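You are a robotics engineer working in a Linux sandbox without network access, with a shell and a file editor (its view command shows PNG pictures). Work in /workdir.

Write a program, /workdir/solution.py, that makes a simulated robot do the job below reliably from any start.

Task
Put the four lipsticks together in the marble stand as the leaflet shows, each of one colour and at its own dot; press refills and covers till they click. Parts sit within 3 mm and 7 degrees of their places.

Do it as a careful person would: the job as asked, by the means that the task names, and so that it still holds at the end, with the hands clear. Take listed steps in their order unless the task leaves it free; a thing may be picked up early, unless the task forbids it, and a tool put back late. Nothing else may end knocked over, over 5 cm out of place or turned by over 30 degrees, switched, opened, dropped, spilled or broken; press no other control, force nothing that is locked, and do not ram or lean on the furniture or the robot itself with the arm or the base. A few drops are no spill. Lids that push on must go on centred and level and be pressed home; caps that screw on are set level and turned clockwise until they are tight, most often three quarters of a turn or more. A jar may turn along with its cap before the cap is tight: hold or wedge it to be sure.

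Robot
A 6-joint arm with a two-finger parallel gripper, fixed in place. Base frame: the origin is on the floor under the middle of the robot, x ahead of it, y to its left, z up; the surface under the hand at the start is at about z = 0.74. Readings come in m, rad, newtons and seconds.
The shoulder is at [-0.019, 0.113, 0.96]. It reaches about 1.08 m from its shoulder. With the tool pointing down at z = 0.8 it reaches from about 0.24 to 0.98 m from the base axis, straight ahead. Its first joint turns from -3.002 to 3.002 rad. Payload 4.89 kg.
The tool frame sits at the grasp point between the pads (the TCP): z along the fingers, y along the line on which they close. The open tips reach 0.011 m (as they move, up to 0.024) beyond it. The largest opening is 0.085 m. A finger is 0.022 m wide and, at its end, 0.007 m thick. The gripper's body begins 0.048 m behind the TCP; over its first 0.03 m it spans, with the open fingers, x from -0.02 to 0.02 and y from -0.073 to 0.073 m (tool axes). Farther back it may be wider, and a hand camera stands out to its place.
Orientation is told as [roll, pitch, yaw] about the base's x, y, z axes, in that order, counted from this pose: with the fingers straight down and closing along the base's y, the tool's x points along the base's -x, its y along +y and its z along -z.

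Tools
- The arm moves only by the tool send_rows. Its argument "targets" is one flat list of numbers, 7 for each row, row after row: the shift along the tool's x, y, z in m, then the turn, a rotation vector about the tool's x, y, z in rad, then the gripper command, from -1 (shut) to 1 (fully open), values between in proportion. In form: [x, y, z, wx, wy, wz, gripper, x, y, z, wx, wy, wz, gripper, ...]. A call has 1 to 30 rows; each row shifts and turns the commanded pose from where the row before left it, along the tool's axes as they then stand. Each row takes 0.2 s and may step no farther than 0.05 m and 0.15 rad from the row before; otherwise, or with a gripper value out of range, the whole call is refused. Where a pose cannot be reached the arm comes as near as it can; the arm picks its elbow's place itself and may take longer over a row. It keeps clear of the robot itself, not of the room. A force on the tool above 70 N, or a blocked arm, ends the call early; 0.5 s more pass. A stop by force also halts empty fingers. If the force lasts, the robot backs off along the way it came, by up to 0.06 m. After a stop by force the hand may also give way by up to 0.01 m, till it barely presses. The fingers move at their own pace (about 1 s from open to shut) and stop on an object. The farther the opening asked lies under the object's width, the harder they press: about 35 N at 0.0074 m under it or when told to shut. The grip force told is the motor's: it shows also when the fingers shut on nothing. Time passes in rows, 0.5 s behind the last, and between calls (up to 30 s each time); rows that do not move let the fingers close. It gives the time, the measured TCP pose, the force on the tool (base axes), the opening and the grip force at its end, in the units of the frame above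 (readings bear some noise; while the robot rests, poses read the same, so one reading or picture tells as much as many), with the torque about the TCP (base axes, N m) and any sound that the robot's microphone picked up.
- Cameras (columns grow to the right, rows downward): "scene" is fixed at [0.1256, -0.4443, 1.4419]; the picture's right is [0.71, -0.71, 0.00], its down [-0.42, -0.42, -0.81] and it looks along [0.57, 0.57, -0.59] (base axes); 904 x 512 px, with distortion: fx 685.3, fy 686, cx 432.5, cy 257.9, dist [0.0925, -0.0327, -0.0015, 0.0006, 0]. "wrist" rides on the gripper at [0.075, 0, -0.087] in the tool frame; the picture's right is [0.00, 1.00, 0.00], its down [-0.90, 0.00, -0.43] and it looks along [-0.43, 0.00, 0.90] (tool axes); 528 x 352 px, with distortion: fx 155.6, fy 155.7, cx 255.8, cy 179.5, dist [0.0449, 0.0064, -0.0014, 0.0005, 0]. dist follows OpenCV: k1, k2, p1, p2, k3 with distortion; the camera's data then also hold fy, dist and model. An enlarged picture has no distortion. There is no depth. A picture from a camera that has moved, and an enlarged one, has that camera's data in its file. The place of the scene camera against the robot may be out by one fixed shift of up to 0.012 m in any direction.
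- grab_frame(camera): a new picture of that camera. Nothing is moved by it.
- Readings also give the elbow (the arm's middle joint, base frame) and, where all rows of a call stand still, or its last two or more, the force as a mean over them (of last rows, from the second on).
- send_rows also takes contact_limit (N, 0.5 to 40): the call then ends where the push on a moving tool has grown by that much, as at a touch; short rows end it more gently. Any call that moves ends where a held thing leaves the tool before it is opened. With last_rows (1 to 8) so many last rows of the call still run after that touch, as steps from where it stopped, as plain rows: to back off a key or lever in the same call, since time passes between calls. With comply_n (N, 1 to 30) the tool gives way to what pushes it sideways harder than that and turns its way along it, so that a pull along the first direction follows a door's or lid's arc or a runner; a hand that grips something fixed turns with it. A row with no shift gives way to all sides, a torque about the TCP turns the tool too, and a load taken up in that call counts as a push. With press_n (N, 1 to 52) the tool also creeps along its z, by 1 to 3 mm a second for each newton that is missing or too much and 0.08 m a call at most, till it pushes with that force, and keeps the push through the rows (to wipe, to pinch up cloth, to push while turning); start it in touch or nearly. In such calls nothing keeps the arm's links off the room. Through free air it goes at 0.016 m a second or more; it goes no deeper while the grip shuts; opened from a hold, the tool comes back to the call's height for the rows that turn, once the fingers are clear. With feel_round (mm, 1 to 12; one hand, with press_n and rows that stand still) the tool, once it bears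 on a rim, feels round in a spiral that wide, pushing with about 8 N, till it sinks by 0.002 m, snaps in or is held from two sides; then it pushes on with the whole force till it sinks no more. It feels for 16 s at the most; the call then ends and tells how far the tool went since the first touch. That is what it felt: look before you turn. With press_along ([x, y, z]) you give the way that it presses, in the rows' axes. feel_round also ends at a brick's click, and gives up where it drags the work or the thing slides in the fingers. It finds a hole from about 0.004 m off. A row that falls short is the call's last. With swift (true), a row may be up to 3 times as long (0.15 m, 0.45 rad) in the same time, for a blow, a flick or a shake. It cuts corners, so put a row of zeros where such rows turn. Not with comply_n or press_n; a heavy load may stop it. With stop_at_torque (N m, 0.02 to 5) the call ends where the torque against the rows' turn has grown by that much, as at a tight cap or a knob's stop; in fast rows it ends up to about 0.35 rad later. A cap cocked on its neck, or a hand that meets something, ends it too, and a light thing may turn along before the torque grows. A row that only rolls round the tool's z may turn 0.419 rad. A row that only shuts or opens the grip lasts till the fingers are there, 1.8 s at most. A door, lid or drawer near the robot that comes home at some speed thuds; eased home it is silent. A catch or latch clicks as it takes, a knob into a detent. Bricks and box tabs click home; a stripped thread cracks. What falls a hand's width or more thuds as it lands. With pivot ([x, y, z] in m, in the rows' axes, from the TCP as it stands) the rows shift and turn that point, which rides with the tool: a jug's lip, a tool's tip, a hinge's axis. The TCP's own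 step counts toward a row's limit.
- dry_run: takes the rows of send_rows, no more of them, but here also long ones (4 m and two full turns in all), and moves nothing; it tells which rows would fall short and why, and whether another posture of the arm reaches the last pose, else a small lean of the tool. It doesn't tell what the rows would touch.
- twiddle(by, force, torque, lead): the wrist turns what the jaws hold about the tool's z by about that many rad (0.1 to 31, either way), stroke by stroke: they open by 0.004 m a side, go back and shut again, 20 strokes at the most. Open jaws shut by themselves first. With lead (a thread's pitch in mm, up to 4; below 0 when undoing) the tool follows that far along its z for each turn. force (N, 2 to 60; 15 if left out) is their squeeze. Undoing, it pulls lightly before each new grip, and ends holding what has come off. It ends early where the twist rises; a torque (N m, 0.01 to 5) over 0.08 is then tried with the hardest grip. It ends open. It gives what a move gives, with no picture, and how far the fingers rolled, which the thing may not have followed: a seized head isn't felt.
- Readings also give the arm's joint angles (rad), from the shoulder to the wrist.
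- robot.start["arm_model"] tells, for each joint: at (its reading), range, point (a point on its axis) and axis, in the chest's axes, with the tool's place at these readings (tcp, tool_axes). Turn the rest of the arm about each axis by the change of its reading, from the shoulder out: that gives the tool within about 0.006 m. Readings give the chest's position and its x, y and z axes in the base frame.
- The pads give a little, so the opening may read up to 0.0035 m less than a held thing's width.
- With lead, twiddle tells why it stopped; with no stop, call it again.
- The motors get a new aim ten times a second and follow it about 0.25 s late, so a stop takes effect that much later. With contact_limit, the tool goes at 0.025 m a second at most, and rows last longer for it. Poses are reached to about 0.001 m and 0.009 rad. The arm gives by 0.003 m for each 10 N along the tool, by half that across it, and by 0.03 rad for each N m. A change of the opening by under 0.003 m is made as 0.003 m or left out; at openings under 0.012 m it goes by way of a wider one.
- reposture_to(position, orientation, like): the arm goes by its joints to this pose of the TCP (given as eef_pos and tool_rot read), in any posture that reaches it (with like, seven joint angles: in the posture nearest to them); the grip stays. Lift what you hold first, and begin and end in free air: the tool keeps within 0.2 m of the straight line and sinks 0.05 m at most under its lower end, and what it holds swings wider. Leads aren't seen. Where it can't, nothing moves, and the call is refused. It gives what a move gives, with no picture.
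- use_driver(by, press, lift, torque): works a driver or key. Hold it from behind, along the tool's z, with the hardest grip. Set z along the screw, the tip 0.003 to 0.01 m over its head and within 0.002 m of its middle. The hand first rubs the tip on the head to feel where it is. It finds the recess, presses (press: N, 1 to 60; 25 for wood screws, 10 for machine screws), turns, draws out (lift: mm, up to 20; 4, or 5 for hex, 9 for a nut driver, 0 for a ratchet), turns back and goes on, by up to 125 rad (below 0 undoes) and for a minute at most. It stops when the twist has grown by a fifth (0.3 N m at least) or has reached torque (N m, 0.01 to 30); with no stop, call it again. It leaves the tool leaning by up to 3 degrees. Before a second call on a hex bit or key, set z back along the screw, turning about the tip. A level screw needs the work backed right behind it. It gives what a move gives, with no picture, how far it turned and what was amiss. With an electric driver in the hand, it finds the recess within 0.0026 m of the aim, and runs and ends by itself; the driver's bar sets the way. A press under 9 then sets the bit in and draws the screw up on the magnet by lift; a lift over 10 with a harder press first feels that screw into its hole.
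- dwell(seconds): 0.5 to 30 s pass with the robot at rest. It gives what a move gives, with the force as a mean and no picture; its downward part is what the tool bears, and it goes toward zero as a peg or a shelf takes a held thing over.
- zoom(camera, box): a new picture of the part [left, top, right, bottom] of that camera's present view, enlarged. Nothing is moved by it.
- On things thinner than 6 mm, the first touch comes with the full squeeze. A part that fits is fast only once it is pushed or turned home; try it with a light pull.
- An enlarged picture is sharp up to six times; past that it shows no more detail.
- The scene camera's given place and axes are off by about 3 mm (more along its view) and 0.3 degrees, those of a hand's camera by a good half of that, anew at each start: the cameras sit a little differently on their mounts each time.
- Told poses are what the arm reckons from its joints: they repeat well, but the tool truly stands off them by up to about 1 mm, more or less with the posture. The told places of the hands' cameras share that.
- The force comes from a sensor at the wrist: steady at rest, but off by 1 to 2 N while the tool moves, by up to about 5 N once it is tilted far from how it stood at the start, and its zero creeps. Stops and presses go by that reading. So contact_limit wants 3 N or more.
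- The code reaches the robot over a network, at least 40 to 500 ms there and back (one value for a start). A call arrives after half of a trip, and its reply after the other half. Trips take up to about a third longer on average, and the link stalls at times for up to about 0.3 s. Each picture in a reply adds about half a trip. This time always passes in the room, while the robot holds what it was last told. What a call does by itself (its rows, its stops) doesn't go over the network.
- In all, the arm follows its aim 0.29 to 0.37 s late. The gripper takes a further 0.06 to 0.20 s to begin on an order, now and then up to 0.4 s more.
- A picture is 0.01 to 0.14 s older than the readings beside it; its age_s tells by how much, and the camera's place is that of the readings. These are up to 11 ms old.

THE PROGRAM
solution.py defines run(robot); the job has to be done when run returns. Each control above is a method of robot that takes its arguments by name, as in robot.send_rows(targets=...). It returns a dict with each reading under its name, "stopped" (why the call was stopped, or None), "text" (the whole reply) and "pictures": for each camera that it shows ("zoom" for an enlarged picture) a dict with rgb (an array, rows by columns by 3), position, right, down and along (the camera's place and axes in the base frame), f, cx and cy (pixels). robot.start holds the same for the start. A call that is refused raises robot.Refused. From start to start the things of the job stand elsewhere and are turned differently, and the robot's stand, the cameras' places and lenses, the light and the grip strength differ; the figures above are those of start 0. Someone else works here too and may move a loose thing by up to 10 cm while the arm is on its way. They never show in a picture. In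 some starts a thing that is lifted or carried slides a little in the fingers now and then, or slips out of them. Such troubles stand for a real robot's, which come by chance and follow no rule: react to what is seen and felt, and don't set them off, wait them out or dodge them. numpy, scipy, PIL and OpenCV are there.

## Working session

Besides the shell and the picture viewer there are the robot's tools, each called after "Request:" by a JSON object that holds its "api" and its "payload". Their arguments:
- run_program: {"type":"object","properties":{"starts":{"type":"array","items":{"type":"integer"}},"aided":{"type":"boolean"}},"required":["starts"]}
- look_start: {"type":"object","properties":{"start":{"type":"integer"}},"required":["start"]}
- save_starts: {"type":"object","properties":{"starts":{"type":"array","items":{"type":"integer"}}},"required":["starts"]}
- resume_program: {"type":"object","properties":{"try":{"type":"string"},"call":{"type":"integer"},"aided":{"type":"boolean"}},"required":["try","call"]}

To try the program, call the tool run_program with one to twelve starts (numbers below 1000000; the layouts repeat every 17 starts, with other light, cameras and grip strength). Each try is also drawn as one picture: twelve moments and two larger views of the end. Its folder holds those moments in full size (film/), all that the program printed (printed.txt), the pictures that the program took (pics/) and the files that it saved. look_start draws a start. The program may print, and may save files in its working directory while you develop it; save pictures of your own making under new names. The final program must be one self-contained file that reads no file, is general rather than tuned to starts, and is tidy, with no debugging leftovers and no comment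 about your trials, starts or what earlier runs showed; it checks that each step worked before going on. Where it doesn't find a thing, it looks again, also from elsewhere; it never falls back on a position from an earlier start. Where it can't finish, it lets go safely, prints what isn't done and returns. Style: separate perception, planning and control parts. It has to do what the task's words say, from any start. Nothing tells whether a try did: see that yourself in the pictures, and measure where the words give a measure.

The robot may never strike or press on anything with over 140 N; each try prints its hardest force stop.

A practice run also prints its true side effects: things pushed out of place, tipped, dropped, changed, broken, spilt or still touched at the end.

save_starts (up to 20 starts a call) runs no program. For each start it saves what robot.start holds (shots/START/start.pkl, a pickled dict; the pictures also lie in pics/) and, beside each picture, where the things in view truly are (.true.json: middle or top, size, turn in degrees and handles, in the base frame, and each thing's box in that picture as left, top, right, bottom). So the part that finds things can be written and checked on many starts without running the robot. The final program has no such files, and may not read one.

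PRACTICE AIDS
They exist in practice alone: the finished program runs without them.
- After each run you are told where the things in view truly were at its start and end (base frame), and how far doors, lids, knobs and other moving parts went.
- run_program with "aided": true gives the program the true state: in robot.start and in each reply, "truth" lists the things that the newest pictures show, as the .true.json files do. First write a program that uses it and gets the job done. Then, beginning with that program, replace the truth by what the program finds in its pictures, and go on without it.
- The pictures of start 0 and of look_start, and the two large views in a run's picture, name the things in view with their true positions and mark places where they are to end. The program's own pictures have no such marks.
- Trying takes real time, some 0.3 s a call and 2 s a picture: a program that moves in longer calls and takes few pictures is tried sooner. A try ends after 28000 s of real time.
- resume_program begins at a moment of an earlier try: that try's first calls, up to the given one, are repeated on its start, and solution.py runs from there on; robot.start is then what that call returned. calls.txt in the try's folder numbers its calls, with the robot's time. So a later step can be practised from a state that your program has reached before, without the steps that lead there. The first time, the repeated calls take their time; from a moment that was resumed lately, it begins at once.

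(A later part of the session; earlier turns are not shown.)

```bash
cd /workdir; cat src/00_head* src/10_models* src/20_views*
```

```text
"""Put four lipsticks together in the marble stand: cases, then refills, then covers.

Sections: geometry, models, perception, planning, control, task.
Lengths are in metres.  A pose is a 4 x 4 matrix in the base frame.  A part's own
frame has its origin at the end that goes down in the stand and its z pointing up.
"""
import contextlib
import itertools
from collections import defaultdict
from dataclasses import dataclass, field

import cv2
import numpy as np
from scipy.ndimage import gaussian_filter1d
from scipy.spatial.transform import Rotation

# ======================================================================== geometry

MM = 1e-3
DEG = np.pi / 180
X_AXIS, Y_AXIS, UP = np.eye(3)
TOOL_DOWN = np.diag([-1.0, 1.0, -1.0])


def norm(v):
    return np.linalg.norm(v, axis=-1)


def dot(a, b):
    return np.sum(a * b, axis=-1)


def unit(v):
    v = np.asarray(v, float)
    return v / np.maximum(norm(v), 1e-12)[..., None]


def turn(vector):
    """Rotation matrix of a rotation vector."""
    return Rotation.from_rotvec(vector).as_matrix()


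def turn_vector(rotation):
    return Rotation.from_matrix(rotation).as_rotvec()


def angle_between(a, b):
    return np.arccos(np.clip(dot(unit(a), unit(b)), -1, 1))


def turn_onto(a, b):
    """The smallest rotation that takes direction a to direction b."""
    axis = np.cross(a, b)
    if norm(axis) < 1e-9:
        axis = np.cross(a, [0.6, 0.48, 0.64])
    return turn(unit(axis) * angle_between(a, b))


def heading(angle):
    return np.stack([np.cos(angle), np.sin(angle), np.zeros_like(angle)], axis=-1)


def frame(rotation=np.eye(3), position=(0, 0, 0)):
    rotation, position = np.asarray(rotation), np.asarray(position)
    pose = np.zeros(np.broadcast_shapes(rotation.shape[:-2], position.shape[:-1]) + (4, 4))
    pose[..., :3, :3], pose[..., :3, 3], pose[..., 3, 3] = rotation, position, 1
    return pose


def axis_frame(axis, position, towards=(0.6, 0.48, 0.64)):
    """A pose with its z along the axis and its x as near as can be to `towards`."""
    z = unit(axis)
    y = unit(np.cross(z, towards))
    return frame(np.stack([np.cross(y, z), y, z], axis=-1), position)


def invert(pose):
    back = np.swapaxes(pose[..., :3, :3], -1, -2)
    return frame(back, -(back @ pose[..., :3, 3:])[..., 0])


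def apply(pose, points):
    return np.asarray(points) @ pose[:3, :3].T + pose[:3, 3]


def apply_each(poses, points):
    """Every pose applied to every point: (poses, points, 3)."""
    return points @ np.swapaxes(poses[:, :3, :3], 1, 2) + poses[:, None, :3, 3]


def shifted(pose, shift):
    return frame(pose[..., :3, :3], pose[..., :3, 3] + shift)


def twisted(pose, twist):
    """The pose after a small shift and turn along its own axes."""
    return pose @ frame(turn(twist[3:]), twist[:3])


def grid(*axes):
    return np.array(list(itertools.product(*axes)), float)


class Box:
    """A box between two corners, given in the axes of a pose."""

    def __init__(self, pose, low, high):
        low, high = np.asarray(low, float), np.asarray(high, float)
        self.pose = pose @ frame(position=(low + high) / 2)
        self.half = (high - low) / 2

    def distance(self, points):
        out = np.abs((points - self.pose[:3, 3]) @ self.pose[:3, :3]) - self.half
        return norm(np.maximum(out, 0)) + np.minimum(out.max(axis=-1), 0)

    def corners(self):
        return apply(self.pose, grid(*[(-h, h) for h in self.half]))

    def entry(self, origin, rays):
        """How far each ray from the origin goes before it meets the box."""
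        start, rays = apply(invert(self.pose), origin), rays @ self.pose[:3, :3] + 1e-9
        first, second = (-self.half - start) / rays, (self.half - start) / rays
        near, far = np.minimum(first, second).max(axis=-1), np.maximum(first, second).min(axis=-1)
        return np.where((near < far) & (near > 0), near, np.inf)


class Cylinder:
    """A cylinder round the z axis of a pose."""

    def __init__(self, pose, low, high, radius):
        self.pose = pose @ frame(position=UP * (low + high) / 2)
        self.half, self.radius = (high - low) / 2, radius

    def distance(self, points):
        local = (points - self.pose[:3, 3]) @ self.pose[:3, :3]
        side, end = norm(local[..., :2]) - self.radius, np.abs(local[..., 2]) - self.half
        return np.hypot(np.maximum(side, 0), np.maximum(end, 0)) + np.minimum(np.maximum(side, end), 0)

    def corners(self):
        rim = self.radius * heading(np.arange(0, 360, 15) * DEG)
        return apply(self.pose, np.vstack([rim - UP * self.half, rim + UP * self.half]))


def distance_to(solids, points):
    """Signed distance from each point to the nearest solid."""
    nearest = np.full(points.shape[:-1], 1.0)
    for solid in solids:
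        np.minimum(nearest, solid.distance(points), out=nearest)
    return nearest


def solids_near(solids, point, reach):
    return [solid for solid in solids if solid.distance(point) < reach]


# ========================================================================== models
# Shapes only.  Where things are is measured in every run.

def circle_outline(centre, radius, count=32):
    """Points and tangents of a level circle."""
    angles = np.linspace(0, 2 * np.pi, count, endpoint=False)
    return centre + radius * heading(angles), heading(angles + np.pi / 2)


def line_outline(start, end, count=12):
    start, end = np.asarray(start, float), np.asarray(end, float)
    return np.linspace(start, end, count + 2)[1:-1], np.tile(unit(end - start), (count, 1))


def polygon_outline(corners, count=12):
    return joined(line_outline(a, b, count) for a, b in zip(corners, np.roll(corners, -1, axis=0)))


def top_outline(block):
    (x0, y0, _), (x1, y1, z) = block
    return polygon_outline(np.array([(x0, y0, z), (x1, y0, z), (x1, y1, z), (x0, y1, z)]))


def joined(outlines):
    return tuple(np.vstack(column) for column in zip(*outlines))


# The board's frame: origin on the table under its middle, x towards the leaflet.
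BOARD = np.array([(-90, -350, 0), (90, 350, 8)]) * MM
WIDE_TRAY = np.array([(-67, 123, 0), (67, 335, 19.8)]) * MM
NARROW_TRAY = np.array([(-22, -335, 0), (22, -123, 19.8)]) * MM
TRAY_HOLES = [(np.array([x, side * (148 + 54 * k), 19.8]) * MM, radius * MM)
              for x, side, radius in ((-45, 1, 11.5), (45, 1, 7.3), (0, -1, 11.5)) for k in range(4)]
TRAY_HOLE_FLOOR = 11 * MM
BOARD_OUTLINE = joined([top_outline(WIDE_TRAY), top_outline(NARROW_TRAY)]
                       + [circle_outline(*hole) for hole in TRAY_HOLES])
DESK = np.array([(-430, -655, -40), (360, 660, 0)]) * MM      # walls rise at its +x and -y edges
DESK_HEIGHT = 0.74

STAND = np.array([(-36, -97, 8), (30, 97, 34)]) * MM
STAND_HOLES = np.array([(6, y, 34) for y in (-72, -24, 24, 72)]) * MM
STAND_HOLE_DEPTH = 16 * MM
STAND_DOTS = np.array([(-21, y, 34) for y in (-72, -24, 24, 72)]) * MM
STAND_OUTLINE = joined([top_outline(STAND)] + [circle_outline(c, 11 * MM) for c in STAND_HOLES]
                       + [circle_outline(c, 7.2 * MM) for c in STAND_DOTS])

COLOURS = ("red", "pink", "orange", "purple")
PAINT, GOLD, BLACK = range(3)


class Shape:
    """A turned part.  Its profile runs from the middle of the lower end to that of the upper one,
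    as rows of height, radius and the material that follows."""

    def __init__(self, profile, bodies, rims, creases, grip):
        profile = np.array(profile, float)
        self.corners, self.materials = profile[:, :2] * MM, profile[:-1, 2].astype(int)
        self.bodies = np.array(bodies) * MM
        self.length, self.radius = self.bodies[:, 1:].max(axis=0)
        rise, flare = unit(np.diff(self.corners, axis=0)).T
        self.normals = np.column_stack([rise, -flare])
        self.rims, self.creases, self.grip = rims, creases, np.array(grip) * MM
        broad = np.nonzero(norm(np.diff(self.corners, axis=0)) > 1.9 * MM)[0]
        self.skin = [np.concatenate(column) for column in zip(*map(self.band_samples, broad))]

    def band_samples(self, band):
        """Points, normals scaled by area, and materials on the part of a band that can face along x."""
        first, last = self.corners[band:band + 2]
        outward, upward = self.normals[band]
        rings = int(np.ceil(norm(last - first) / (4.5 * MM)))
        angles = np.arcsin(np.linspace(-0.8, 0.8, 5)) if abs(upward) < 0.3 else np.arange(0, 360, 45) * DEG
        shares = 0.4 / np.cos(angles) if abs(upward) < 0.3 else np.full(8, 45 * DEG)
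        heights, radii = (first + (last - first) * (np.arange(rings)[:, None] + 0.5) / rings).T[..., None, None]
        areas = radii * shares[:, None] * norm(last - first) / rings
        points, normals = radii * heading(angles) + heights * UP, areas * (outward * heading(angles) + upward * UP)
        return points.reshape(-1, 3), normals.reshape(-1, 3), np.full(rings * len(angles), self.materials[band])

    def outline(self, eye):
        """Points and tangents of the edges that show from a place in the part's frame."""
        bearing, lines = np.arctan2(eye[1], eye[0]), []
        for (low, radius), (high, other) in zip(self.corners, self.corners[1:]):
            if radius == other and high - low > 8 * MM and norm(eye[:2]) > 2 * radius:
                for side in (1, -1):
                    foot = radius * heading(bearing + side * np.arccos(radius / norm(eye[:2])))
                    lines.append(line_outline(foot + UP * low, foot + UP * high, int((high - low) / (1.5 * MM))))
        for corner in self.rims + self.creases:
            height, radius = self.corners[corner]
            points, tangents = circle_outline(UP * height, radius, 40)
            sight = unit(eye - points)
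            facing = np.column_stack([dot(sight[:, :2], points[:, :2]) / radius, sight[:, 2]])
            facing = facing @ self.normals[corner - 1:corner + 1].T
            shown = (facing.max(axis=1) > 0.1) & ((corner in self.creases) | (facing.min(axis=1) < 0))
            lines.append((points[shown], tangents[shown]))
        points, tangents = joined(lines)
        sights = points[:, None] + unit(eye - points)[:, None] * np.arange(2, 50, 2)[:, None] * MM
        girth = np.interp(sights[..., 2], *self.corners.T, left=0, right=0)
        shown = (norm(sights[..., :2]) > girth - 0.3 * MM).all(axis=1)
        return points[shown], tangents[shown]


SHAPES = {
    "case": Shape([(0, 0, PAINT), (0, 9.3, PAINT), (1.2, 10.5, PAINT), (32.25, 10.5, GOLD), (35.7, 10.5, GOLD),
                   (36, 10.2, GOLD), (36, 7.8, GOLD), (36, 7, PAINT), (36, 0, 0)],
                  bodies=[(0, 36, 10.5)], rims=(1, 2, 4), creases=(3, 5, 6), grip=(1, 36)),
    "refill": Shape([(0, 0, BLACK), (0, 5.2, BLACK), (1.4, 6.5, BLACK), (18, 6.5, GOLD), (18, 8.5, GOLD), (40.4, 8.5, GOLD),
                     (42, 7.3, GOLD), (42, 6, PAINT), (51, 6, PAINT), (60, 0, 0)],
                    bodies=[(0, 18, 6.5), (18, 42, 8.5), (42, 60, 6)], rims=(1, 2, 5), creases=(4, 6), grip=(18, 40.5)),
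    "cover": Shape([(0, 0, PAINT), (0, 10.25, PAINT), (0.45, 10.6, GOLD), (3.05, 10.6, PAINT), (3.15, 10.5, PAINT),
                    (47, 10.5, PAINT), (48, 9.5, PAINT), (48, 0, 0)],
                   bodies=[(0, 48, 10.5)], rims=(1, 5), creases=(2, 3, 6), grip=(0, 47)),
}
KINDS = list(SHAPES)
# The height of a part's lower end over the stand's top when it is home; how far above that it meets
# the rim that guides it; and how far above that it is clear of all that takes it.
HOME = {"case": -STAND_HOLE_DEPTH, "refill": 18 * MM - STAND_HOLE_DEPTH, "cover": 36 * MM - STAND_HOLE_DEPTH}
RIM = {"case": STAND_HOLE_DEPTH, "refill": 18 * MM, "cover": 24 * MM}
CLEAR = {"case": STAND_HOLE_DEPTH, "refill": 18 * MM, "cover": 42 * MM}


@dataclass
class Part:
    kind: str
    colour: str
    pose: np.ndarray

    @property
    def key(self):
        return self.kind, self.colour

    @property
    def shape(self):
        return SHAPES[self.kind]

    @property
    def axis(self):
        return self.pose[:3, 2]

    @property
    def middle(self):
        return self.pose[:3, 3] + self.axis * self.shape.length / 2

    def at(self, pose):
        return Part(self.kind, self.colour, pose)

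    def spine(self, count=7):
        return apply(self.pose, np.linspace(0.1, 0.9, count)[:, None] * UP * self.shape.length)

    def solids(self):
        return [Cylinder(self.pose, *body) for body in self.shape.bodies]

    def corners(self):
        return np.vstack([solid.corners() for solid in self.solids()])

    def box(self, margin):
        reach = self.shape.radius + margin
        return Box(self.pose, (-reach, -reach, -margin), (reach, reach, self.shape.length + margin))


# The arm: link lengths and joint ranges, from the shoulder out.
UPPER_ARM, FOREARM, WRIST_OFFSET, WRIST_LINK, HAND_LENGTH = 0.425, 0.392, 0.134, 0.100, 0.242
JOINT_LOW = np.array([-2.9, -1.5, 0.22, -0.9, 0.45, -2.93])
JOINT_HIGH = np.array([2.9, 1.9, 2.7, 4.5, 2.7, 2.93])
FULL_OPENING = 85 * MM
PAD_HALF_WIDTH, PAD_THICKNESS, PAD_LENGTH = 11 * MM, 7 * MM, 37.5 * MM


def tip_reach(opening):
    """How far the finger tips stand beyond the TCP; they swing forward as they close."""
    sideways = 37.5 * MM - (FULL_OPENING - opening) / 2
    return np.sqrt((57 * MM) ** 2 - sideways ** 2) - 32.5 * MM


def finger_blocks(opening):
    """Corner pairs, in the tool frame, of the boxes that make up both fingers."""
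    inner, tip = opening / 2, tip_reach(opening)
    blocks = np.array([[(-11, 0, -37.5), (11, 7, 0)],
                       [(-7.5, 7, -40), (7.5, 14, -6.5)],
                       [(-14, 2, -50), (14, 15, -38)],
                       [(-14, 15, -60), (14, 34, -44)]]) * MM + (0, inner, tip)
    mirrored = blocks * (1, -1, 1)
    mirrored[:, :, 1] = mirrored[:, ::-1, 1]
    return np.vstack([blocks, mirrored])


def hand_boxes(tool, opening):
    """The fingers and the palm, a little enlarged, as they block the hand camera's view."""
    palm = np.array([(-19, -74, -99), (19, 74, -39)]) * MM
    return [Box(tool, low - MM, high + MM) for low, high in (*finger_blocks(opening), palm)]


def hand_balls(opening):
    """Centres and radii, in the tool frame, of balls that cover the hand behind the fingers."""
    knuckle = np.array([0, opening / 2 + 26 * MM, tip_reach(opening) - 52 * MM])
    elbow = np.array([0, 60 * MM + opening / 15, -70 * MM - opening / 6])
    links = np.linspace(knuckle, elbow, 5)[1:]
    balls = [(*centre * (1, side, 1), 15 * MM) for centre in links for side in (1, -1)]
    palm = [(0, y, z, 21) for y in (-24, 0, 24) for z in (-52, -72, -90)]
    barrel = [(x, y, z, 22) for x, y in ((20, 0), (-20, 0), (0, 20), (0, -20)) for z in (-118, -140)]
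    flange = [(0, 0, z, 42) for z in (-165, -200, -240, -265)]
    camera = [(x, y, z, 14) for x, z in ((74, -99), (86, -94), (88, -108), (58, -112)) for y in (-7, 7)]
    side_box = [(-45, y, z, 14) for y in (-8, 8) for z in (-93, -112)]
    balls = np.vstack([balls, np.array(palm + barrel + flange + camera + side_box) * MM])
    return balls[:, :3], balls[:, 3]
< truncated lines 359-364 >
...e(a, b, n) for a, b, n in zip(low, high, counts)])
    return points[(np.isclose(points, low) | np.isclose(points, high)).any(axis=1)]


# The leaflet leans back from the middle of its lower edge; the basket stands round its middle.
LEAFLET_SHEET = frame(turn(Y_AXIS * 30 * DEG), UP * 3 * MM)
LEAFLET = np.array([(-0.5, -211, -6), (60, 211, 300)]) * MM
LEAFLET_OUTLINE = polygon_outline(apply(LEAFLET_SHEET, np.array(
    [(0, -210, 3), (0, 210, 3), (0, 210, 297), (0, -210, 297)]) * MM), 24)
BASKET = np.array([(-158, -99.5, 0), (158, 99.5, 81)]) * MM
BASKET_LOAD = np.array([(-140, -75, 0), (140, 105, 140)]) * MM
BASKET_OUTLINE = joined(line_outline(np.array(start) * MM, np.array(end) * MM, 24) for start, end in (
    ((-120, -100, 80), (120, -100, 80)), ((-120, -96.5, 0), (120, -96.5, 0)),
    ((-158, -70, 80), (-158, 60, 80)), ((158, -70, 80), (158, 60, 80))))


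@dataclass
class Room:
    """What is known of the work place."""
    board: np.ndarray
    stand: np.ndarray
    leaflet: np.ndarray
    basket: np.ndarray
    parts: dict = field(default_factory=dict)
    grasps_tried: dict = field(default_factory=lambda: defaultdict(list))

    @classmethod
    def around(cls, board):
        """A first guess, to start looking from: the leaflet behind the board and the basket beyond its end."""
        return cls(board, board.copy(), board @ frame(position=X_AXIS * 0.15), board @ frame(position=Y_AXIS * 0.55))

    def furniture(self):
        (x0, y0, _), (x1, y1, _) = DESK
        walls = [((x1, y0, 0), (x1 + 1, y1 + 1, 2)), ((x0 - 1, y0 - 1, 0), (x1, y0, 2))]
        desks = [((x0, y0, -0.5), (x1, y1 + 1, 0)), ((-0.15, y1, 0), (x1, y1 + 1, 0.16))]
        return ([Box(self.board, *block) for block in walls + desks + [BOARD, WIDE_TRAY, NARROW_TRAY]]
                + [Box(self.stand, *STAND)] + self.bystanders())

    def bystanders(self):
        return [Box(self.leaflet @ LEAFLET_SHEET, *LEAFLET), Box(self.basket, *BASKET), Box(self.basket, *BASKET_LOAD)]

    def floor(self, points):
        """Height of the level top under each point."""
        height = np.full(points.shape[:-1], self.board[2, 3])
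        for pose, (low, high) in ((self.board, BOARD), (self.board, WIDE_TRAY), (self.board, NARROW_TRAY), (self.stand, STAND)):
            local = apply(invert(pose), points)[..., :2]
            height[np.all((local > low[:2]) & (local < high[:2]), axis=-1)] = pose[2, 3] + high[2]
        return height

    def holes(self):
        """Middles of the floors of the holes in the trays and in the stand."""
        trays = np.array([centre * (1, 1, 0) + UP * TRAY_HOLE_FLOOR for centre, _ in TRAY_HOLES])
        return np.vstack([apply(self.board, trays), apply(self.stand, STAND_HOLES - UP * STAND_HOLE_DEPTH)])

    def solids(self, without=None):
        return self.furniture() + [solid for part in self.parts.values() if without is None or part.key != without.key
                                   for solid in part.solids()]


# ====================================================================== perception

def camera_pose(picture):
    axes = np.column_stack([picture["right"], picture["down"], picture["along"]])
    return frame(Rotation.from_matrix(axes).as_matrix(), picture["position"])


def mosaic(tiles):
    """One picture out of enlarged pictures that were taken from the same place."""
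    if len(tiles) == 1:
        return tiles[0]
    focal = min(tile["f"] for tile in tiles)
    lows = [-np.array([tile["cx"], tile["cy"]]) * focal / tile["f"] for tile in tiles]
    highs = [low + np.array(tile["rgb"].shape[1::-1]) * focal / tile["f"] for low, tile in zip(lows, tiles)]
    origin = np.floor(np.min(lows, axis=0))
    size = tuple(int(n) for n in np.max(highs, axis=0) - origin)
    total, cover = np.zeros(size[::-1] + (3,), np.float32), np.zeros(size[::-1], np.float32)
    for tile, low in zip(tiles, lows):
        scale = focal / tile["f"]
        warp = np.column_stack([np.eye(2) * scale, low - origin + (scale - 1) / 2])
        inside = cv2.warpAffine(np.pad(np.ones(np.subtract(tile["rgb"].shape[:2], 4), np.float32), 2), warp, size)
        rgb = cv2.warpAffine(np.float32(tile["rgb"]), warp, size, flags=cv2.INTER_CUBIC)
        shared = (inside > 0.99) & (cover > 0.99)
        if shared.sum() > 200:
            rgb *= np.median((total[shared] / cover[shared, None] + 1) / (rgb[shared] + 1))
        total += inside[..., None] * rgb
        cover += inside
    rgb = np.clip(total / np.maximum(cover, 1e-3)[..., None], 0, 255).round()
    return dict(tiles[0], rgb=rgb, covered=cover > 0.5, f=focal, cx=-origin[0], cy=-origin[1])


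class View:
    """One picture, with the camera pose that it was taken from."""

    def __init__(self, picture, mount=np.eye(4)):
        self.rgb = np.ascontiguousarray(picture["rgb"], np.uint8)
        self.told = camera_pose(picture)
        self.pose = self.told @ mount
        self.focal = picture["f"]
        self.centre = np.array([picture["cx"], picture["cy"]]) - 0.5
        self.radial = picture.get("dist", (0, 0))[:2]
        self.size = np.array(self.rgb.shape[1::-1])
        self.free = np.array(picture.get("covered", np.ones(self.rgb.shape[:2])), np.uint8)

    def project(self, points):
        """Pixels of the points; those behind the camera land far outside."""
        local = (points - self.pose[:3, 3]) @ self.pose[:3, :3]
        flat = local[..., :2] / np.maximum(local[..., 2:], 1e-3)
        if self.radial[0]:
            spread = np.minimum(dot(flat, flat), 4)[..., None]
            flat = flat * (1 + self.radial[0] * spread + self.radial[1] * spread ** 2 * (spread < 2))
        return np.clip(self.focal * flat + self.centre, -1e4, 1e4)

    def hide(self, solids):
        """Mark the outlines of near things as blocking the view."""
        for solid in solids:
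            cv2.fillConvexPoly(self.free, cv2.convexHull(self.project(solid.corners()).astype(np.int32)), 0)
        return self

    def sample(self, image, pixels, method=cv2.INTER_LINEAR):
        """Values of an image at the pixels (rows, columns, 2); zero outside it."""
        return np.float32(cv2.remap(image, np.float32(pixels), None, method))

    def sees(self, points):
        pixels = self.project(points).reshape(-1, 1, 2)
        inside = np.all((pixels > 4) & (pixels < self.size - 5), axis=-1)
        return (inside & (self.sample(self.free, pixels) > 0)).reshape(points.shape[:-1])

    def find_edges(self, points, tangents, reach):
        """Look across each outline point for the picture's edge, at most `reach` away.

        Returns the direction across the outline, how far along it the edge lies,
        and a weight that is zero where there is no edge.
        """
        rays = points - self.pose[:3, 3]
        across = unit(np.cross(rays, tangents))
        pixels = self.project(points)
        along = unit(self.project(points + 0.1 * MM * tangents) - pixels)
        normal = along[:, ::-1] * (1, -1)
        scale = dot(self.project(points + 0.1 * MM * across) - pixels, normal) / (0.1 * MM)
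        normal, scale = normal * np.sign(scale)[:, None], np.maximum(np.abs(scale), 1)
        span = np.clip(reach * scale, 1.5, 40)[:, None]
        steps = np.arange(-np.ceil(span.max()) - 3, np.ceil(span.max()) + 3.1, 0.5)
        lines = pixels[:, None] + steps[:, None] * normal[:, None]
        profile = sum(self.sample(self.rgb, lines + side * along[:, None], cv2.INTER_CUBIC)
                      for side in (-1.5, 0, 1.5)) / 3
        slope = norm(gaussian_filter1d(profile, 1.4, axis=1, order=1))
        peak = (slope >= np.roll(slope, 1, axis=1)) & (slope > np.roll(slope, -1, axis=1))
        merit = slope * peak * (np.abs(steps) <= span) * np.exp(-(steps / span) ** 2)
        best, row = np.clip(merit.argmax(axis=1), 1, len(steps) - 2), np.arange(len(points))
        before, top, after = (slope[row, best + k] for k in (-1, 0, 1))
        found = steps[best] + np.clip(0.25 * (before - after) / np.minimum(before - 2 * top + after, -1e-6), -0.5, 0.5)
        weight = np.clip((top - 1.5) / 5, 0, 1) * (merit.max(axis=1) > 0)
        return across, found / scale, weight, 1 / scale


def outline_in_sight(view, pose, outline, blockers):
    points, tangents = apply(pose, outline[0]), outline[1] @ pose[:3, :3].T
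    keep = view.sees(points)
    if len(blockers):
        sight = unit(view.pose[:3, 3] - points)[:, None] * (np.arange(1.5, 70, 3) * MM)[:, None]
        keep &= distance_to(blockers, points[:, None] + sight).min(axis=1) > -0.3 * MM
    return points[keep], tangents[keep]


def edge_equations(view, pose, outline, reach, blockers=()):
    """Linear equations for a twist of a body (6) and of the camera's mount (6)."""
    points, tangents = outline_in_sight(view, pose, outline, blockers)
    if not len(points):
        return np.zeros((0, 12)), np.zeros(0), np.zeros(0), np.zeros(0)
    across, miss, weight, pixel = view.find_edges(points, tangents, reach)

    def lever(origin):
        axes = origin[:3, :3]
        return np.hstack([across @ axes, np.cross(points - origin[:3, 3], across) @ axes])

    return np.hstack([lever(pose), -lever(view.pose)]), miss, weight, pixel


def solve_edges(equations, reach, spread, drift):
    """Robust least squares with a prior; returns the step and the share of edges that fit."""
    rows, miss, weight, pixel = (np.concatenate(column) for column in zip(*equations))
    noise, prior = 0.1 * MM + 0.5 * pixel, 1 / np.square(spread)
    step = np.zeros(len(spread))
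    rows = rows[:, :len(spread)]
    for softness in (1, 0.5, 0.3, 0.2, 0.2):
        trust = weight / noise ** 2 / (1 + ((miss - rows @ step) / np.maximum(softness * reach, noise / 2)) ** 2)
        step = np.linalg.solve(rows.T @ (rows * trust[:, None]) + np.diag(prior),
                               rows.T @ (trust * miss) - prior * drift)
    fitting = (np.abs(miss - rows @ step) < 0.15 * MM + pixel) & (weight > 0.2)
    return step, fitting.sum() / max(len(miss), 20)


def fit_outline(views, pose, outline_for, reaches, spread, blockers=()):
    """Move a body until its outline lies on the pictures' edges; returns the pose and the fit's share."""
    drift, share = np.zeros(6), 0.0
    for reach in np.array(reaches) * MM:
        equations = [edge_equations(view, pose, outline_for(apply(invert(pose), view.pose[:3, 3])), reach, blockers)
                     for view in views]
        step, share = solve_edges(equations, reach, spread, drift)
        pose, drift = twisted(pose, step), drift + step
    return pose, share


def table_spread(shift, yaw, lift=0.01 * MM, lean=1e-5):
    """Prior for a thing that rests on a level top."""
    return np.array([shift, shift, lift, lean, lean, yaw])


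def search_outline(views, pose, outline, offsets):
    """Fit a thing that stands on the desk from several starting places and keep the best fit."""
    spread = table_spread(0.03, 0.05)
    starts = [fit_outline(views, pose @ frame(position=offset), lambda eye: outline, (18, 10, 4), spread)
              for offset in offsets]
    return fit_outline(views, max(starts, key=lambda fit: fit[1])[0], lambda eye: outline, (4, 2, 2), spread)


def calibrate(views, board, stand):
    """Fit the board, the stand and the error of the hand camera's mount together."""
    mount, drift = np.eye(4), np.zeros(18)
    spread = np.concatenate([table_spread(0.02, 0.05, 0.01, 3e-4), [3 * MM] * 3 + [0.006] * 3,
                             table_spread(0.02, 0.05)])
    share = 0.0
    for reach in np.array([8, 6, 4, 3, 2, 1.5, 1, 1]) * MM:
        equations = []
        for view in views:
            rows, *rest = edge_equations(view, board, BOARD_OUTLINE, reach)
            equations.append((np.hstack([rows, 0 * rows[:, :6]]), *rest))
            rows, *rest = edge_equations(view, stand, STAND_OUTLINE, reach)
            shared = rows[:, :6] * (0, 0, 1, 0, 0, 0)
            equations.append((np.hstack([shared, rows[:, 6:], rows[:, :6]]), *rest))
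        step, share = solve_edges(equations, reach, spread, drift)
        drift += step
        board, mount, stand = twisted(board, step[:6]), twisted(mount, step[6:12]), twisted(stand, step[12:])
        stand[2, 3] = board[2, 3]
        for view in views:
            view.pose = view.told @ mount
    return board, stand, mount, share


def top_down(view, pose, xs, ys):
    """The picture redrawn on the x-y plane of a pose, with a mask of what it covers."""
    points = apply(pose, grid(xs, ys, [0])).reshape(len(xs), len(ys), 3)
    pixels = view.project(points)
    return view.sample(view.rgb, pixels), view.sample(view.free, pixels) > 0


def match_pattern(view, around, blocks, half_size, search, angles, cell):
    """Find a level pattern of (block, brightness, woodiness) near a pose; returns the pose and the match."""
    def cells(half):
        return np.arange(-round(half / cell), round(half / cell) + 1) * cell

    xs, ys = np.meshgrid(cells(half_size[0]), cells(half_size[1]), indexing="ij")
    pattern = np.zeros((2,) + xs.shape, np.float32)
    for (low, high), *look in blocks:
        pattern[:, (xs >= low[0]) & (xs <= high[0]) & (ys >= low[1]) & (ys <= high[1])] = np.array(look)[:, None]
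    best = (around, -1.0)
    for angle in angles:
        pose = twisted(around, [0, 0, 0, 0, 0, angle])
        xs, ys = cells(half_size[0] + search), cells(half_size[1] + search)
        rgb, covered = top_down(view, shifted(pose, UP * 18 * MM), xs, ys)
        if covered.sum() < 100:
            continue
        looks = np.log(rgb.mean(axis=2) + 10), np.clip(np.log((rgb[..., 0] + 10) / (rgb[..., 2] + 10)), -0.3, 1)
        match = sum(cv2.matchTemplate(np.where(covered, look, look[covered].mean()) + 1e-3 * np.float32(xs)[:, None],
                                      wanted, cv2.TM_CCOEFF_NORMED) for look, wanted in zip(looks, pattern)) / 2
        _, score, _, (column, row) = cv2.minMaxLoc(match)
        if score > best[1]:
            offset = (np.array([row, column]) - (np.array(match.shape) - 1) / 2) * cell
            best = (twisted(pose, [*offset, 0, 0, 0, 0]), score)
    return best


def find_board(view, around, search, angles, cell):
    """The dark board with its white trays, on the wooden desk."""
    blocks = [(DESK, 0.8, 1), (BOARD, 0, 0), (WIDE_TRAY, 1, 0.4), (NARROW_TRAY, 1, 0.4), (STAND, 0.8, 0.4)]
    return match_pattern(view, around, blocks, (0.13, 0.39), search, angles, cell)


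def find_stand(view, around, search, angles):
    """The bright stand with its dark holes, on the dark board."""
    holes = [((centre - 9 * MM, centre + 9 * MM), 0.4, 0.4) for centre in STAND_HOLES]
    blocks = [(BOARD, 0, 0), (STAND, 0.8, 0.4)] + holes
    pose, match = match_pattern(view, shifted(around, UP * 16 * MM), blocks, (0.05, 0.11), search, angles, 2 * MM)
    return shifted(pose, -UP * 16 * MM), match


def trace_stand(view, stand, blockers):
    return fit_outline([view], stand, lambda eye: STAND_OUTLINE, (4, 2, 1.2, 0.8), table_spread(3 * MM, 0.03), blockers)
```

```bash
cd /workdir; cat src/30_parts*
```

```text
# How materials look once white is white: mean and covariance of log(R/G), log(B/G) and log(brightness).
LOOKS = np.array([
#LOOKS
    (0.79, 0.11, -0.63, 0.0480, 0.0083, 0.0465, 0.0084, -0.0022, 0.0936),  # red
    (0.44, 0.15, -0.32, 0.0028, 0.0018, 0.0038, 0.0057, 0.0046, 0.0774),  # pink
    (0.54, -0.35, -0.30, 0.0045, -0.0047, 0.0077, 0.0122, -0.0260, 0.0857),  # orange
    (0.30, 0.36, -0.91, 0.0092, 0.0104, 0.0142, 0.0206, 0.0133, 0.0640),  # purple
    (0.19, -0.40, -0.51, 0.0031, -0.0034, -0.0018, 0.0106, -0.0056, 0.0547),  # gold
    (0.02, 0.04, -1.25, 0.0025, -0.0037, 0.0030, 0.0074, -0.0097, 0.0610),  # black
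    (0.11, -0.17, -0.27, 0.0007, -0.0004, -0.0012, 0.0011, -0.0017, 0.0395),  # wood
    (-0.05, 0.09, -0.89, 0.0008, -0.0007, 0.0011, 0.0013, -0.0029, 0.0335),  # slate
    (0.01, -0.00, -0.15, 0.0003, -0.0001, -0.0011, 0.0004, 0.0005, 0.0445),  # white
#END
])


def measure_white(views, board):
    """The colour of the wide tray's top, which is white."""
    points = apply(board, grid(np.linspace(-0.025, 0.025, 8), np.linspace(0.13, 0.33, 20), [WIDE_TRAY[1, 2]]))
    samples = [view.sample(view.rgb, view.project(points)[None])[0, view.sees(points)] for view in views]
    white = np.median(np.vstack(samples), axis=0)
    return white / white.mean()


def colour_features(rgb, white):
    logs = np.log(rgb / np.float32(white) + 8)
    return np.stack([logs[..., 0] - logs[..., 1], logs[..., 2] - logs[..., 1], logs.max(axis=-1) - 5.4], axis=-1)


def material_votes(rgb, white):
    """For the four paints, gold and black: from 100 where a pixel is of it to -100 where it is not."""
    features, likelihoods = colour_features(rgb, white), []
    for look in LOOKS:
        root = np.linalg.cholesky(np.linalg.inv(look[[[3, 4, 5], [4, 6, 7], [5, 7, 8]]]))
        off = (features - np.float32(look[:3])) @ np.float32(root)
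        likelihoods.append(np.float32(np.prod(np.diag(root))) * (1 + np.einsum("...k,...k", off, off) / 8) ** -5.5)
    total = sum(likelihoods)
    return np.dstack([np.int8(100 * (2 * likelihood - total) / (total + 0.05)) for likelihood in likelihoods[:6]])


class Clues:
    """What each pixel of a view says about the materials, and how far the furniture is there."""

    def __init__(self, view, white, furniture, shrink=1):
        self.view, self.shrink = view, shrink
        size = tuple(int(n) for n in view.size // shrink)
        rgb, free = (cv2.resize(image[:size[1] * shrink, :size[0] * shrink], size, interpolation=cv2.INTER_AREA)
                     for image in (view.rgb, view.free))
        votes = np.vstack([material_votes(np.float32(band), white) for band in np.array_split(rgb, 8)])
        self.votes = np.pad(votes, ((1, 1), (1, 1), (0, 0)))
        coarse = np.subtract(size, 1) // 2 + 1
        pixels = (np.dstack(np.meshgrid(*map(np.arange, coarse))) * 2 + 1) * shrink - 0.5
        rays = np.float32(unit(np.dstack([(pixels - view.centre) / view.focal, np.ones(coarse[::-1])])) @ view.pose[:3, :3].T)
        depth = np.full(rays.shape[:2], 9.0)
        for box in furniture:
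            depth = np.minimum(depth, box.entry(view.pose[:3, 3], rays))
        depth = depth.repeat(2, axis=0).repeat(2, axis=1)[:size[1], :size[0]]
        self.depth = np.pad(np.float16(depth + 3 * MM) * (free > 0), 1)

    def at(self, points, channels):
        """The votes at the points, from -1 to 1, and which of the points are in sight."""
        pixels = ((self.view.project(points) + 0.5) / self.shrink + 1).astype(int)
        rows, columns = np.clip(pixels[..., 1], 0, len(self.depth) - 1), np.clip(pixels[..., 0], 0, len(self.depth.T) - 1)
        return self.votes[rows, columns, channels] / 100, norm(points - self.view.pose[:3, 3]) < self.depth[rows, columns]


def support_for(clues, kind, colour, middles, axes):
    """How well the pictures bear out a part at each pose: net supporting area, and area in sight."""
    shape = SHAPES[kind]
    points, normals, materials = shape.skin
    channels = np.array([COLOURS.index(colour), 4, 5])[materials]
    support, area = np.zeros((2, len(middles)))
    for clue in clues:
        sight = unit(clue.view.pose[:3, 3] - middles)
        poses = axis_frame(axes, middles, sight)
        votes, seen = clue.at(apply_each(poses, points - UP * shape.length / 2), channels)
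        weights = np.maximum(np.einsum("nj,njk->nk", sight, poses[:, :3, :3]) @ normals.T, 0) * seen
        support, area = support + dot(weights, votes), area + weights.sum(axis=1)
    return support, area


def improve_pose(clues, kind, colour, middle, axis, spread, random):
    """Random search round a pose; `spread` is for shifts across, shifts upward and turns."""
    for scale in (1, 0.8, 0.6, 0.45, 0.3, 0.2):
        noise = random.normal(size=(2, 120, 3)) * scale
        middles = middle + noise[0] * (spread[0], spread[0], spread[1])
        axes = unit(axis + noise[1] * spread[2])
        best = np.argsort(support_for(clues, kind, colour, middles, axes)[0])[-10:]
        middle, axis = middles[best].mean(axis=0), unit(axes[best].mean(axis=0))
    return middle, axis


@dataclass
class Sighting:
    part: Part
    support: float
    share: float


def sighting(clues, kind, colour, middle, axis):
    (support,), (area,) = support_for(clues, kind, colour, middle[None], axis[None])
    pose = axis_frame(axis, middle - axis * SHAPES[kind].length / 2)
    return Sighting(Part(kind, colour, pose), support, support / max(area, 2e-4))


def resting_poses(room, kind, seed):
    """Middles and axes of ways in which a part could lie or stand with its paint at the seed."""
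    shape = SHAPES[kind]
    painted = (14, 20, 26) if kind == "refill" else (-10, 0, 10)
    bearing, along, across = grid(np.arange(0, 360, 15) * DEG, np.array(painted) * MM, (-4 * MM, 0, 4 * MM)).T
    axes = heading(bearing)
    middles = seed - axes * along[:, None] + np.cross(UP, axes) * across[:, None]
    ends = [room.floor(middles + side * 0.3 * shape.length * axes) for side in (-1, 1)]
    middles[:, 2] = (ends[0] + ends[1]) / 2 + shape.radius
    axes[:, 2] = np.clip((ends[1] - ends[0]) / (0.7 * shape.length), -0.5, 0.5)
    feet = seed + grid(*[np.linspace(-9 * MM, 9 * MM, 5)] * 2, [0])
    feet[:, 2] = room.floor(feet)
    holes = room.holes()
    feet = np.vstack([feet, holes[norm((holes - seed)[:, :2]) < 25 * MM]]) + UP * shape.length / 2
    upright = np.tile(UP, (len(feet), 1))
    return np.vstack([middles, feet, feet]), np.vstack([unit(axes), upright, -upright])


def paint_seeds(clues, room, colour, middle, half, count):
    """Places in a stretch of the desk where the pictures agree on a paint."""
    xs, ys = (np.arange(-h, h, 4 * MM) for h in half)
    points = middle * (1, 1, 0) + grid(xs, ys, [0]) @ room.board[:3, :3].T
    points = (points + UP * room.floor(points)[:, None])[:, None] + UP * np.array([[8], [16], [26], [38]]) * MM
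    total, views = np.zeros((2,) + points.shape[:2])
    for clue in clues:
        votes, seen = clue.at(points, COLOURS.index(colour))
        total, views = total + (votes + 0.5) * seen, views + seen
    agreement = cv2.GaussianBlur((total / (views + 0.7)).reshape(len(xs), len(ys), -1), (0, 0), 0.7).reshape(total.shape)
    points, agreement = points[np.arange(len(points)), agreement.argmax(axis=1)], agreement.max(axis=1)
    points, agreement = points[agreement > 0], agreement[agreement > 0]
    agreement[distance_to(room.bystanders(), points) < 0] = 0
    seeds = []
    while len(seeds) < count and agreement.any():
        seeds.append(points[agreement.argmax()])
        agreement[norm((points - seeds[-1])[:, :2]) < 24 * MM] = 0
    return seeds


def sightings_at(clues, room, kind, colour, seed, random):
    """The best pose of a part at a seed, and the same turned end for end."""
    clues = [clue for clue in clues if clue.at(seed + UP * 10 * MM, 0)[1]]
    middles, axes = resting_poses(room, kind, seed)
    support, area = support_for(clues, kind, colour, middles, axes)
    best = support.argmax()
    if support[best] <= -0.1 * area[best]:
        return []
    spread = (3 * MM, 1.5 * MM if len(clues) > 1 else 0.3 * MM, 0.12)
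    middle, axis = improve_pose(clues, kind, colour, middles[best], axes[best], spread, random)
    poses = [(middle, axis)]
    if kind != "refill":
        poses.append(improve_pose(clues, kind, colour, middle, -axis, np.multiply(spread, 0.6), random))
    return [sighting(clues, kind, colour, *pose) for pose in poses]


def overlapping(first, second):
    return distance_to(first.solids(), second.spine()).min() < 2 * MM


def find_parts(clues, room, colour, kinds, middle, half):
    """The most likely poses of the parts of one colour; a kind that does not show is left out."""
    random = np.random.default_rng(0)
    seeds = paint_seeds(clues, room, colour, middle, half, 3 * len(kinds) + 1)
    choices = [[found for seed in seeds for found in sightings_at(clues, room, kind, colour, seed, random)
                if found.share > 0.15] + [None] for kind in kinds]
    best, best_support = [], 0
    for choice in itertools.product(*choices):
        choice = [found for found in choice if found]
        support = sum(found.support + 1e-4 for found in choice)
        if support > best_support and not any(overlapping(a.part, b.part) for a, b in itertools.combinations(choice, 2)):
            best, best_support = choice, support
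    return best


def read_dots(views, stand, white):
    """The hole in the stand for each colour, from the dots beside the holes."""
    patch = grid(*[np.linspace(-3 * MM, 3 * MM, 4)] * 2, [0])
    misfit = np.zeros((len(STAND_DOTS), len(COLOURS)))
    for index, centre in enumerate(STAND_DOTS):
        points = apply(stand, centre + patch)
        samples = [view.sample(view.rgb, view.project(points)[None])[0, view.sees(points)] for view in views]
        chroma = colour_features(np.median(np.vstack(samples), axis=0), white)[:2]
        misfit[index] = norm(LOOKS[:len(COLOURS), :2] - chroma) ** 2
    order = min(itertools.permutations(range(len(COLOURS))), key=lambda order: misfit[order, range(len(order))].sum())
    return dict(zip(COLOURS, order))


def trace_part(views, part, blockers, reaches=(2, 1.2, 0.8, 0.6), spread=(2 * MM, 2 * MM, 2 * MM, 0.08, 0.08, 1e-5)):
    """Sharpen a part's pose on its edges; returns the part and the share of its outline that was found."""
    pose, share = fit_outline(views, part.pose, part.shape.outline, reaches, np.array(spread),
                              solids_near(blockers, part.middle, 0.09))
    return part.at(pose), share


def settled(room, part):
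    """The part put exactly upright or level on the top that it rests on, if it nearly is."""
    shape, middle = part.shape, part.middle
    if abs(part.axis[2]) > np.cos(10 * DEG):
        holes = room.holes()
        hole = holes[norm((holes - middle)[:, :2]).argmin()]
        floor = hole[2] if norm((hole - middle)[:2]) < 3 * MM else room.floor(middle[None])[0]
        axis, height = UP * np.sign(part.axis[2]), floor + shape.length / 2
    else:
        axis, height = unit(part.axis * (1, 1, 0)), room.floor(middle[None])[0] + shape.radius
    if angle_between(axis, part.axis) > 5 * DEG or abs(height - middle[2]) > 2 * MM:
        return part
    return part.at(axis_frame(axis, (*middle[:2], height) - axis * shape.length / 2))


def recognise(views, clues, room, part, rivals):
    """The part's exact pose near where it was last seen, or None.  `rivals` are kinds it could be mistaken for."""
    blockers = room.solids(without=part)

    def checked(guess, least_share):
        found, share = trace_part(views, guess, blockers)
        seen, turned = (sighting(clues, *part.key, found.middle, sign * found.axis) for sign in (1, -1))
        if turned.support > seen.support:
            seen, (found, share) = turned, trace_part(views, turned.part, blockers)
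        _, latest = trace_part(views[-1:], found, blockers, (0.8,), [0.4 * MM] * 3 + [1e-3] * 3)
        LOG('checked', part.key, share, seen.share, latest)
        coloured = seen.share > (-0.1 if share > 0.85 else 0.2)
        return settled(room, found) if share > least_share and coloured and latest > 0.45 else None

    found = checked(part, 0.8)
    if found is None:
        for seen in find_parts(clues, room, part.colour, rivals, part.middle, (0.045, 0.045)):
            if seen.part.key == part.key:
                found = checked(seen.part, 0.55)
    return found


def between_pads(part, tool):
    """The part squared up between the pads; held by its side, its y is the line on which they close."""
    across = tool[:3, 1]
    middle = part.middle - across * dot(part.middle - tool[:3, 3], across)
    if abs(dot(part.axis, across)) > 0.5:
        axis, towards = across * np.sign(dot(part.axis, across)), tool[:3, 0]
    else:
        axis = unit(part.axis - across * dot(part.axis, across))
        towards = np.cross(across, axis)
    return part.at(axis_frame(axis, middle - axis * part.shape.length / 2, towards))


def edge_field(view):
    """How much of an edge runs through each pixel, by direction: the terms xx, xy and yy."""
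    smooth = cv2.GaussianBlur(np.float32(view.rgb), (0, 0), 1.5)
    across, down = (cv2.Sobel(smooth, -1, *order, scale=1 / 8) for order in ((1, 0), (0, 1)))
    terms = np.dstack([dot(across, across), dot(across, down), dot(down, down)])
    terms /= (terms[..., 0] + terms[..., 2] + 9)[..., None]
    return cv2.GaussianBlur(terms, (0, 0), 1.2) * view.free[..., None]


def edge_scores(view, edges, part, shifts, blockers):
    """How well a part's outline lies on edges after each of the shifts."""
    outline = part.shape.outline(apply(invert(part.pose), view.pose[:3, 3]))
    points, tangents = outline_in_sight(view, part.pose, outline, blockers)
    if not len(points):
        return np.zeros(len(shifts))
    x, y = unit(view.project(points + 0.1 * MM * tangents) - view.project(points)).T
    pixels = view.project(points + shifts[:, None])
    strength = dot(view.sample(edges, pixels), np.column_stack([y * y, -2 * x * y, x * x]))
    return (strength - 0.3 * view.sample(view.free, pixels)).sum(axis=1)


def trace_held(view, expected, tool, opening):
    """The pose of a part that may have slid or swung between the pads, and the share of its outline found."""
    expected, edges, fingers = between_pads(expected, tool), edge_field(view), hand_boxes(tool, opening)[:-1]
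    hinge, sight = tool[:3, 1], unit(expected.middle - view.pose[:3, 3])
    shifts = grid(np.arange(-12, 12.1, 1.2), np.arange(-14, 14.1, 0.5)) * MM @ np.array([sight, np.cross(hinge, sight)])

    def oddness(shift, swing):
        return 2 * np.log1p((norm(shift) / (2 * MM)) ** 2 + (swing / (3 * DEG)) ** 2)

    def merit(fit):
        return (edge_scores(view, edges, fit[0], np.zeros((1, 3)), fingers)[0] + 30 * fit[1]
                - oddness(fit[0].middle - expected.middle, angle_between(fit[0].axis, expected.axis)))

    guesses = []
    for swing in np.arange(-39, 40, 1.5) * DEG:
        rotation = turn(hinge * swing)
        part = expected.at(frame(rotation, expected.middle - rotation @ expected.middle) @ expected.pose)
        scores = edge_scores(view, edges, part, shifts, fingers) - oddness(shifts, swing)
        guesses.append((scores.max(), part.at(shifted(part.pose, shifts[scores.argmax()]))))
    spread = np.array([0.5 * MM, 0.3 * MM, 0.5 * MM, 0.01, 0.02, 1e-5])
    fits = [trace_part([view], expected, fingers, (1, 0.7, 0.5, 0.4), spread)]
    fits += [trace_part([view], part, fingers, (0.7, 0.5, 0.4, 0.4), spread * (4, 1, 4, 1, 3, 1))
             for _, part in sorted(guesses, key=lambda guess: -guess[0])[:6]]
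    return max(fits, key=merit)


def trace_fitted(view, part, blockers):
    """A part that was put in the stand, at whatever height it shows over its place; None if it does not."""
    blockers = solids_near(blockers, part.middle, 0.09)
    rises = np.arange(0, CLEAR[part.kind], 0.5 * MM)[:, None] * UP
    rise = rises[edge_scores(view, edge_field(view), part, rises, blockers).argmax()]
    for guess in (part, part.at(shifted(part.pose, rise))):
        found, share = trace_part([view], guess, blockers, (2, 1, 0.7), (0.5 * MM, 0.5 * MM, 2 * MM, 0.01, 0.01, 1e-5))
        LOG('height', part.key, (found.middle - part.middle)[2] * 1e3, share)
        if share > 0.68:
            return found
    return None
```

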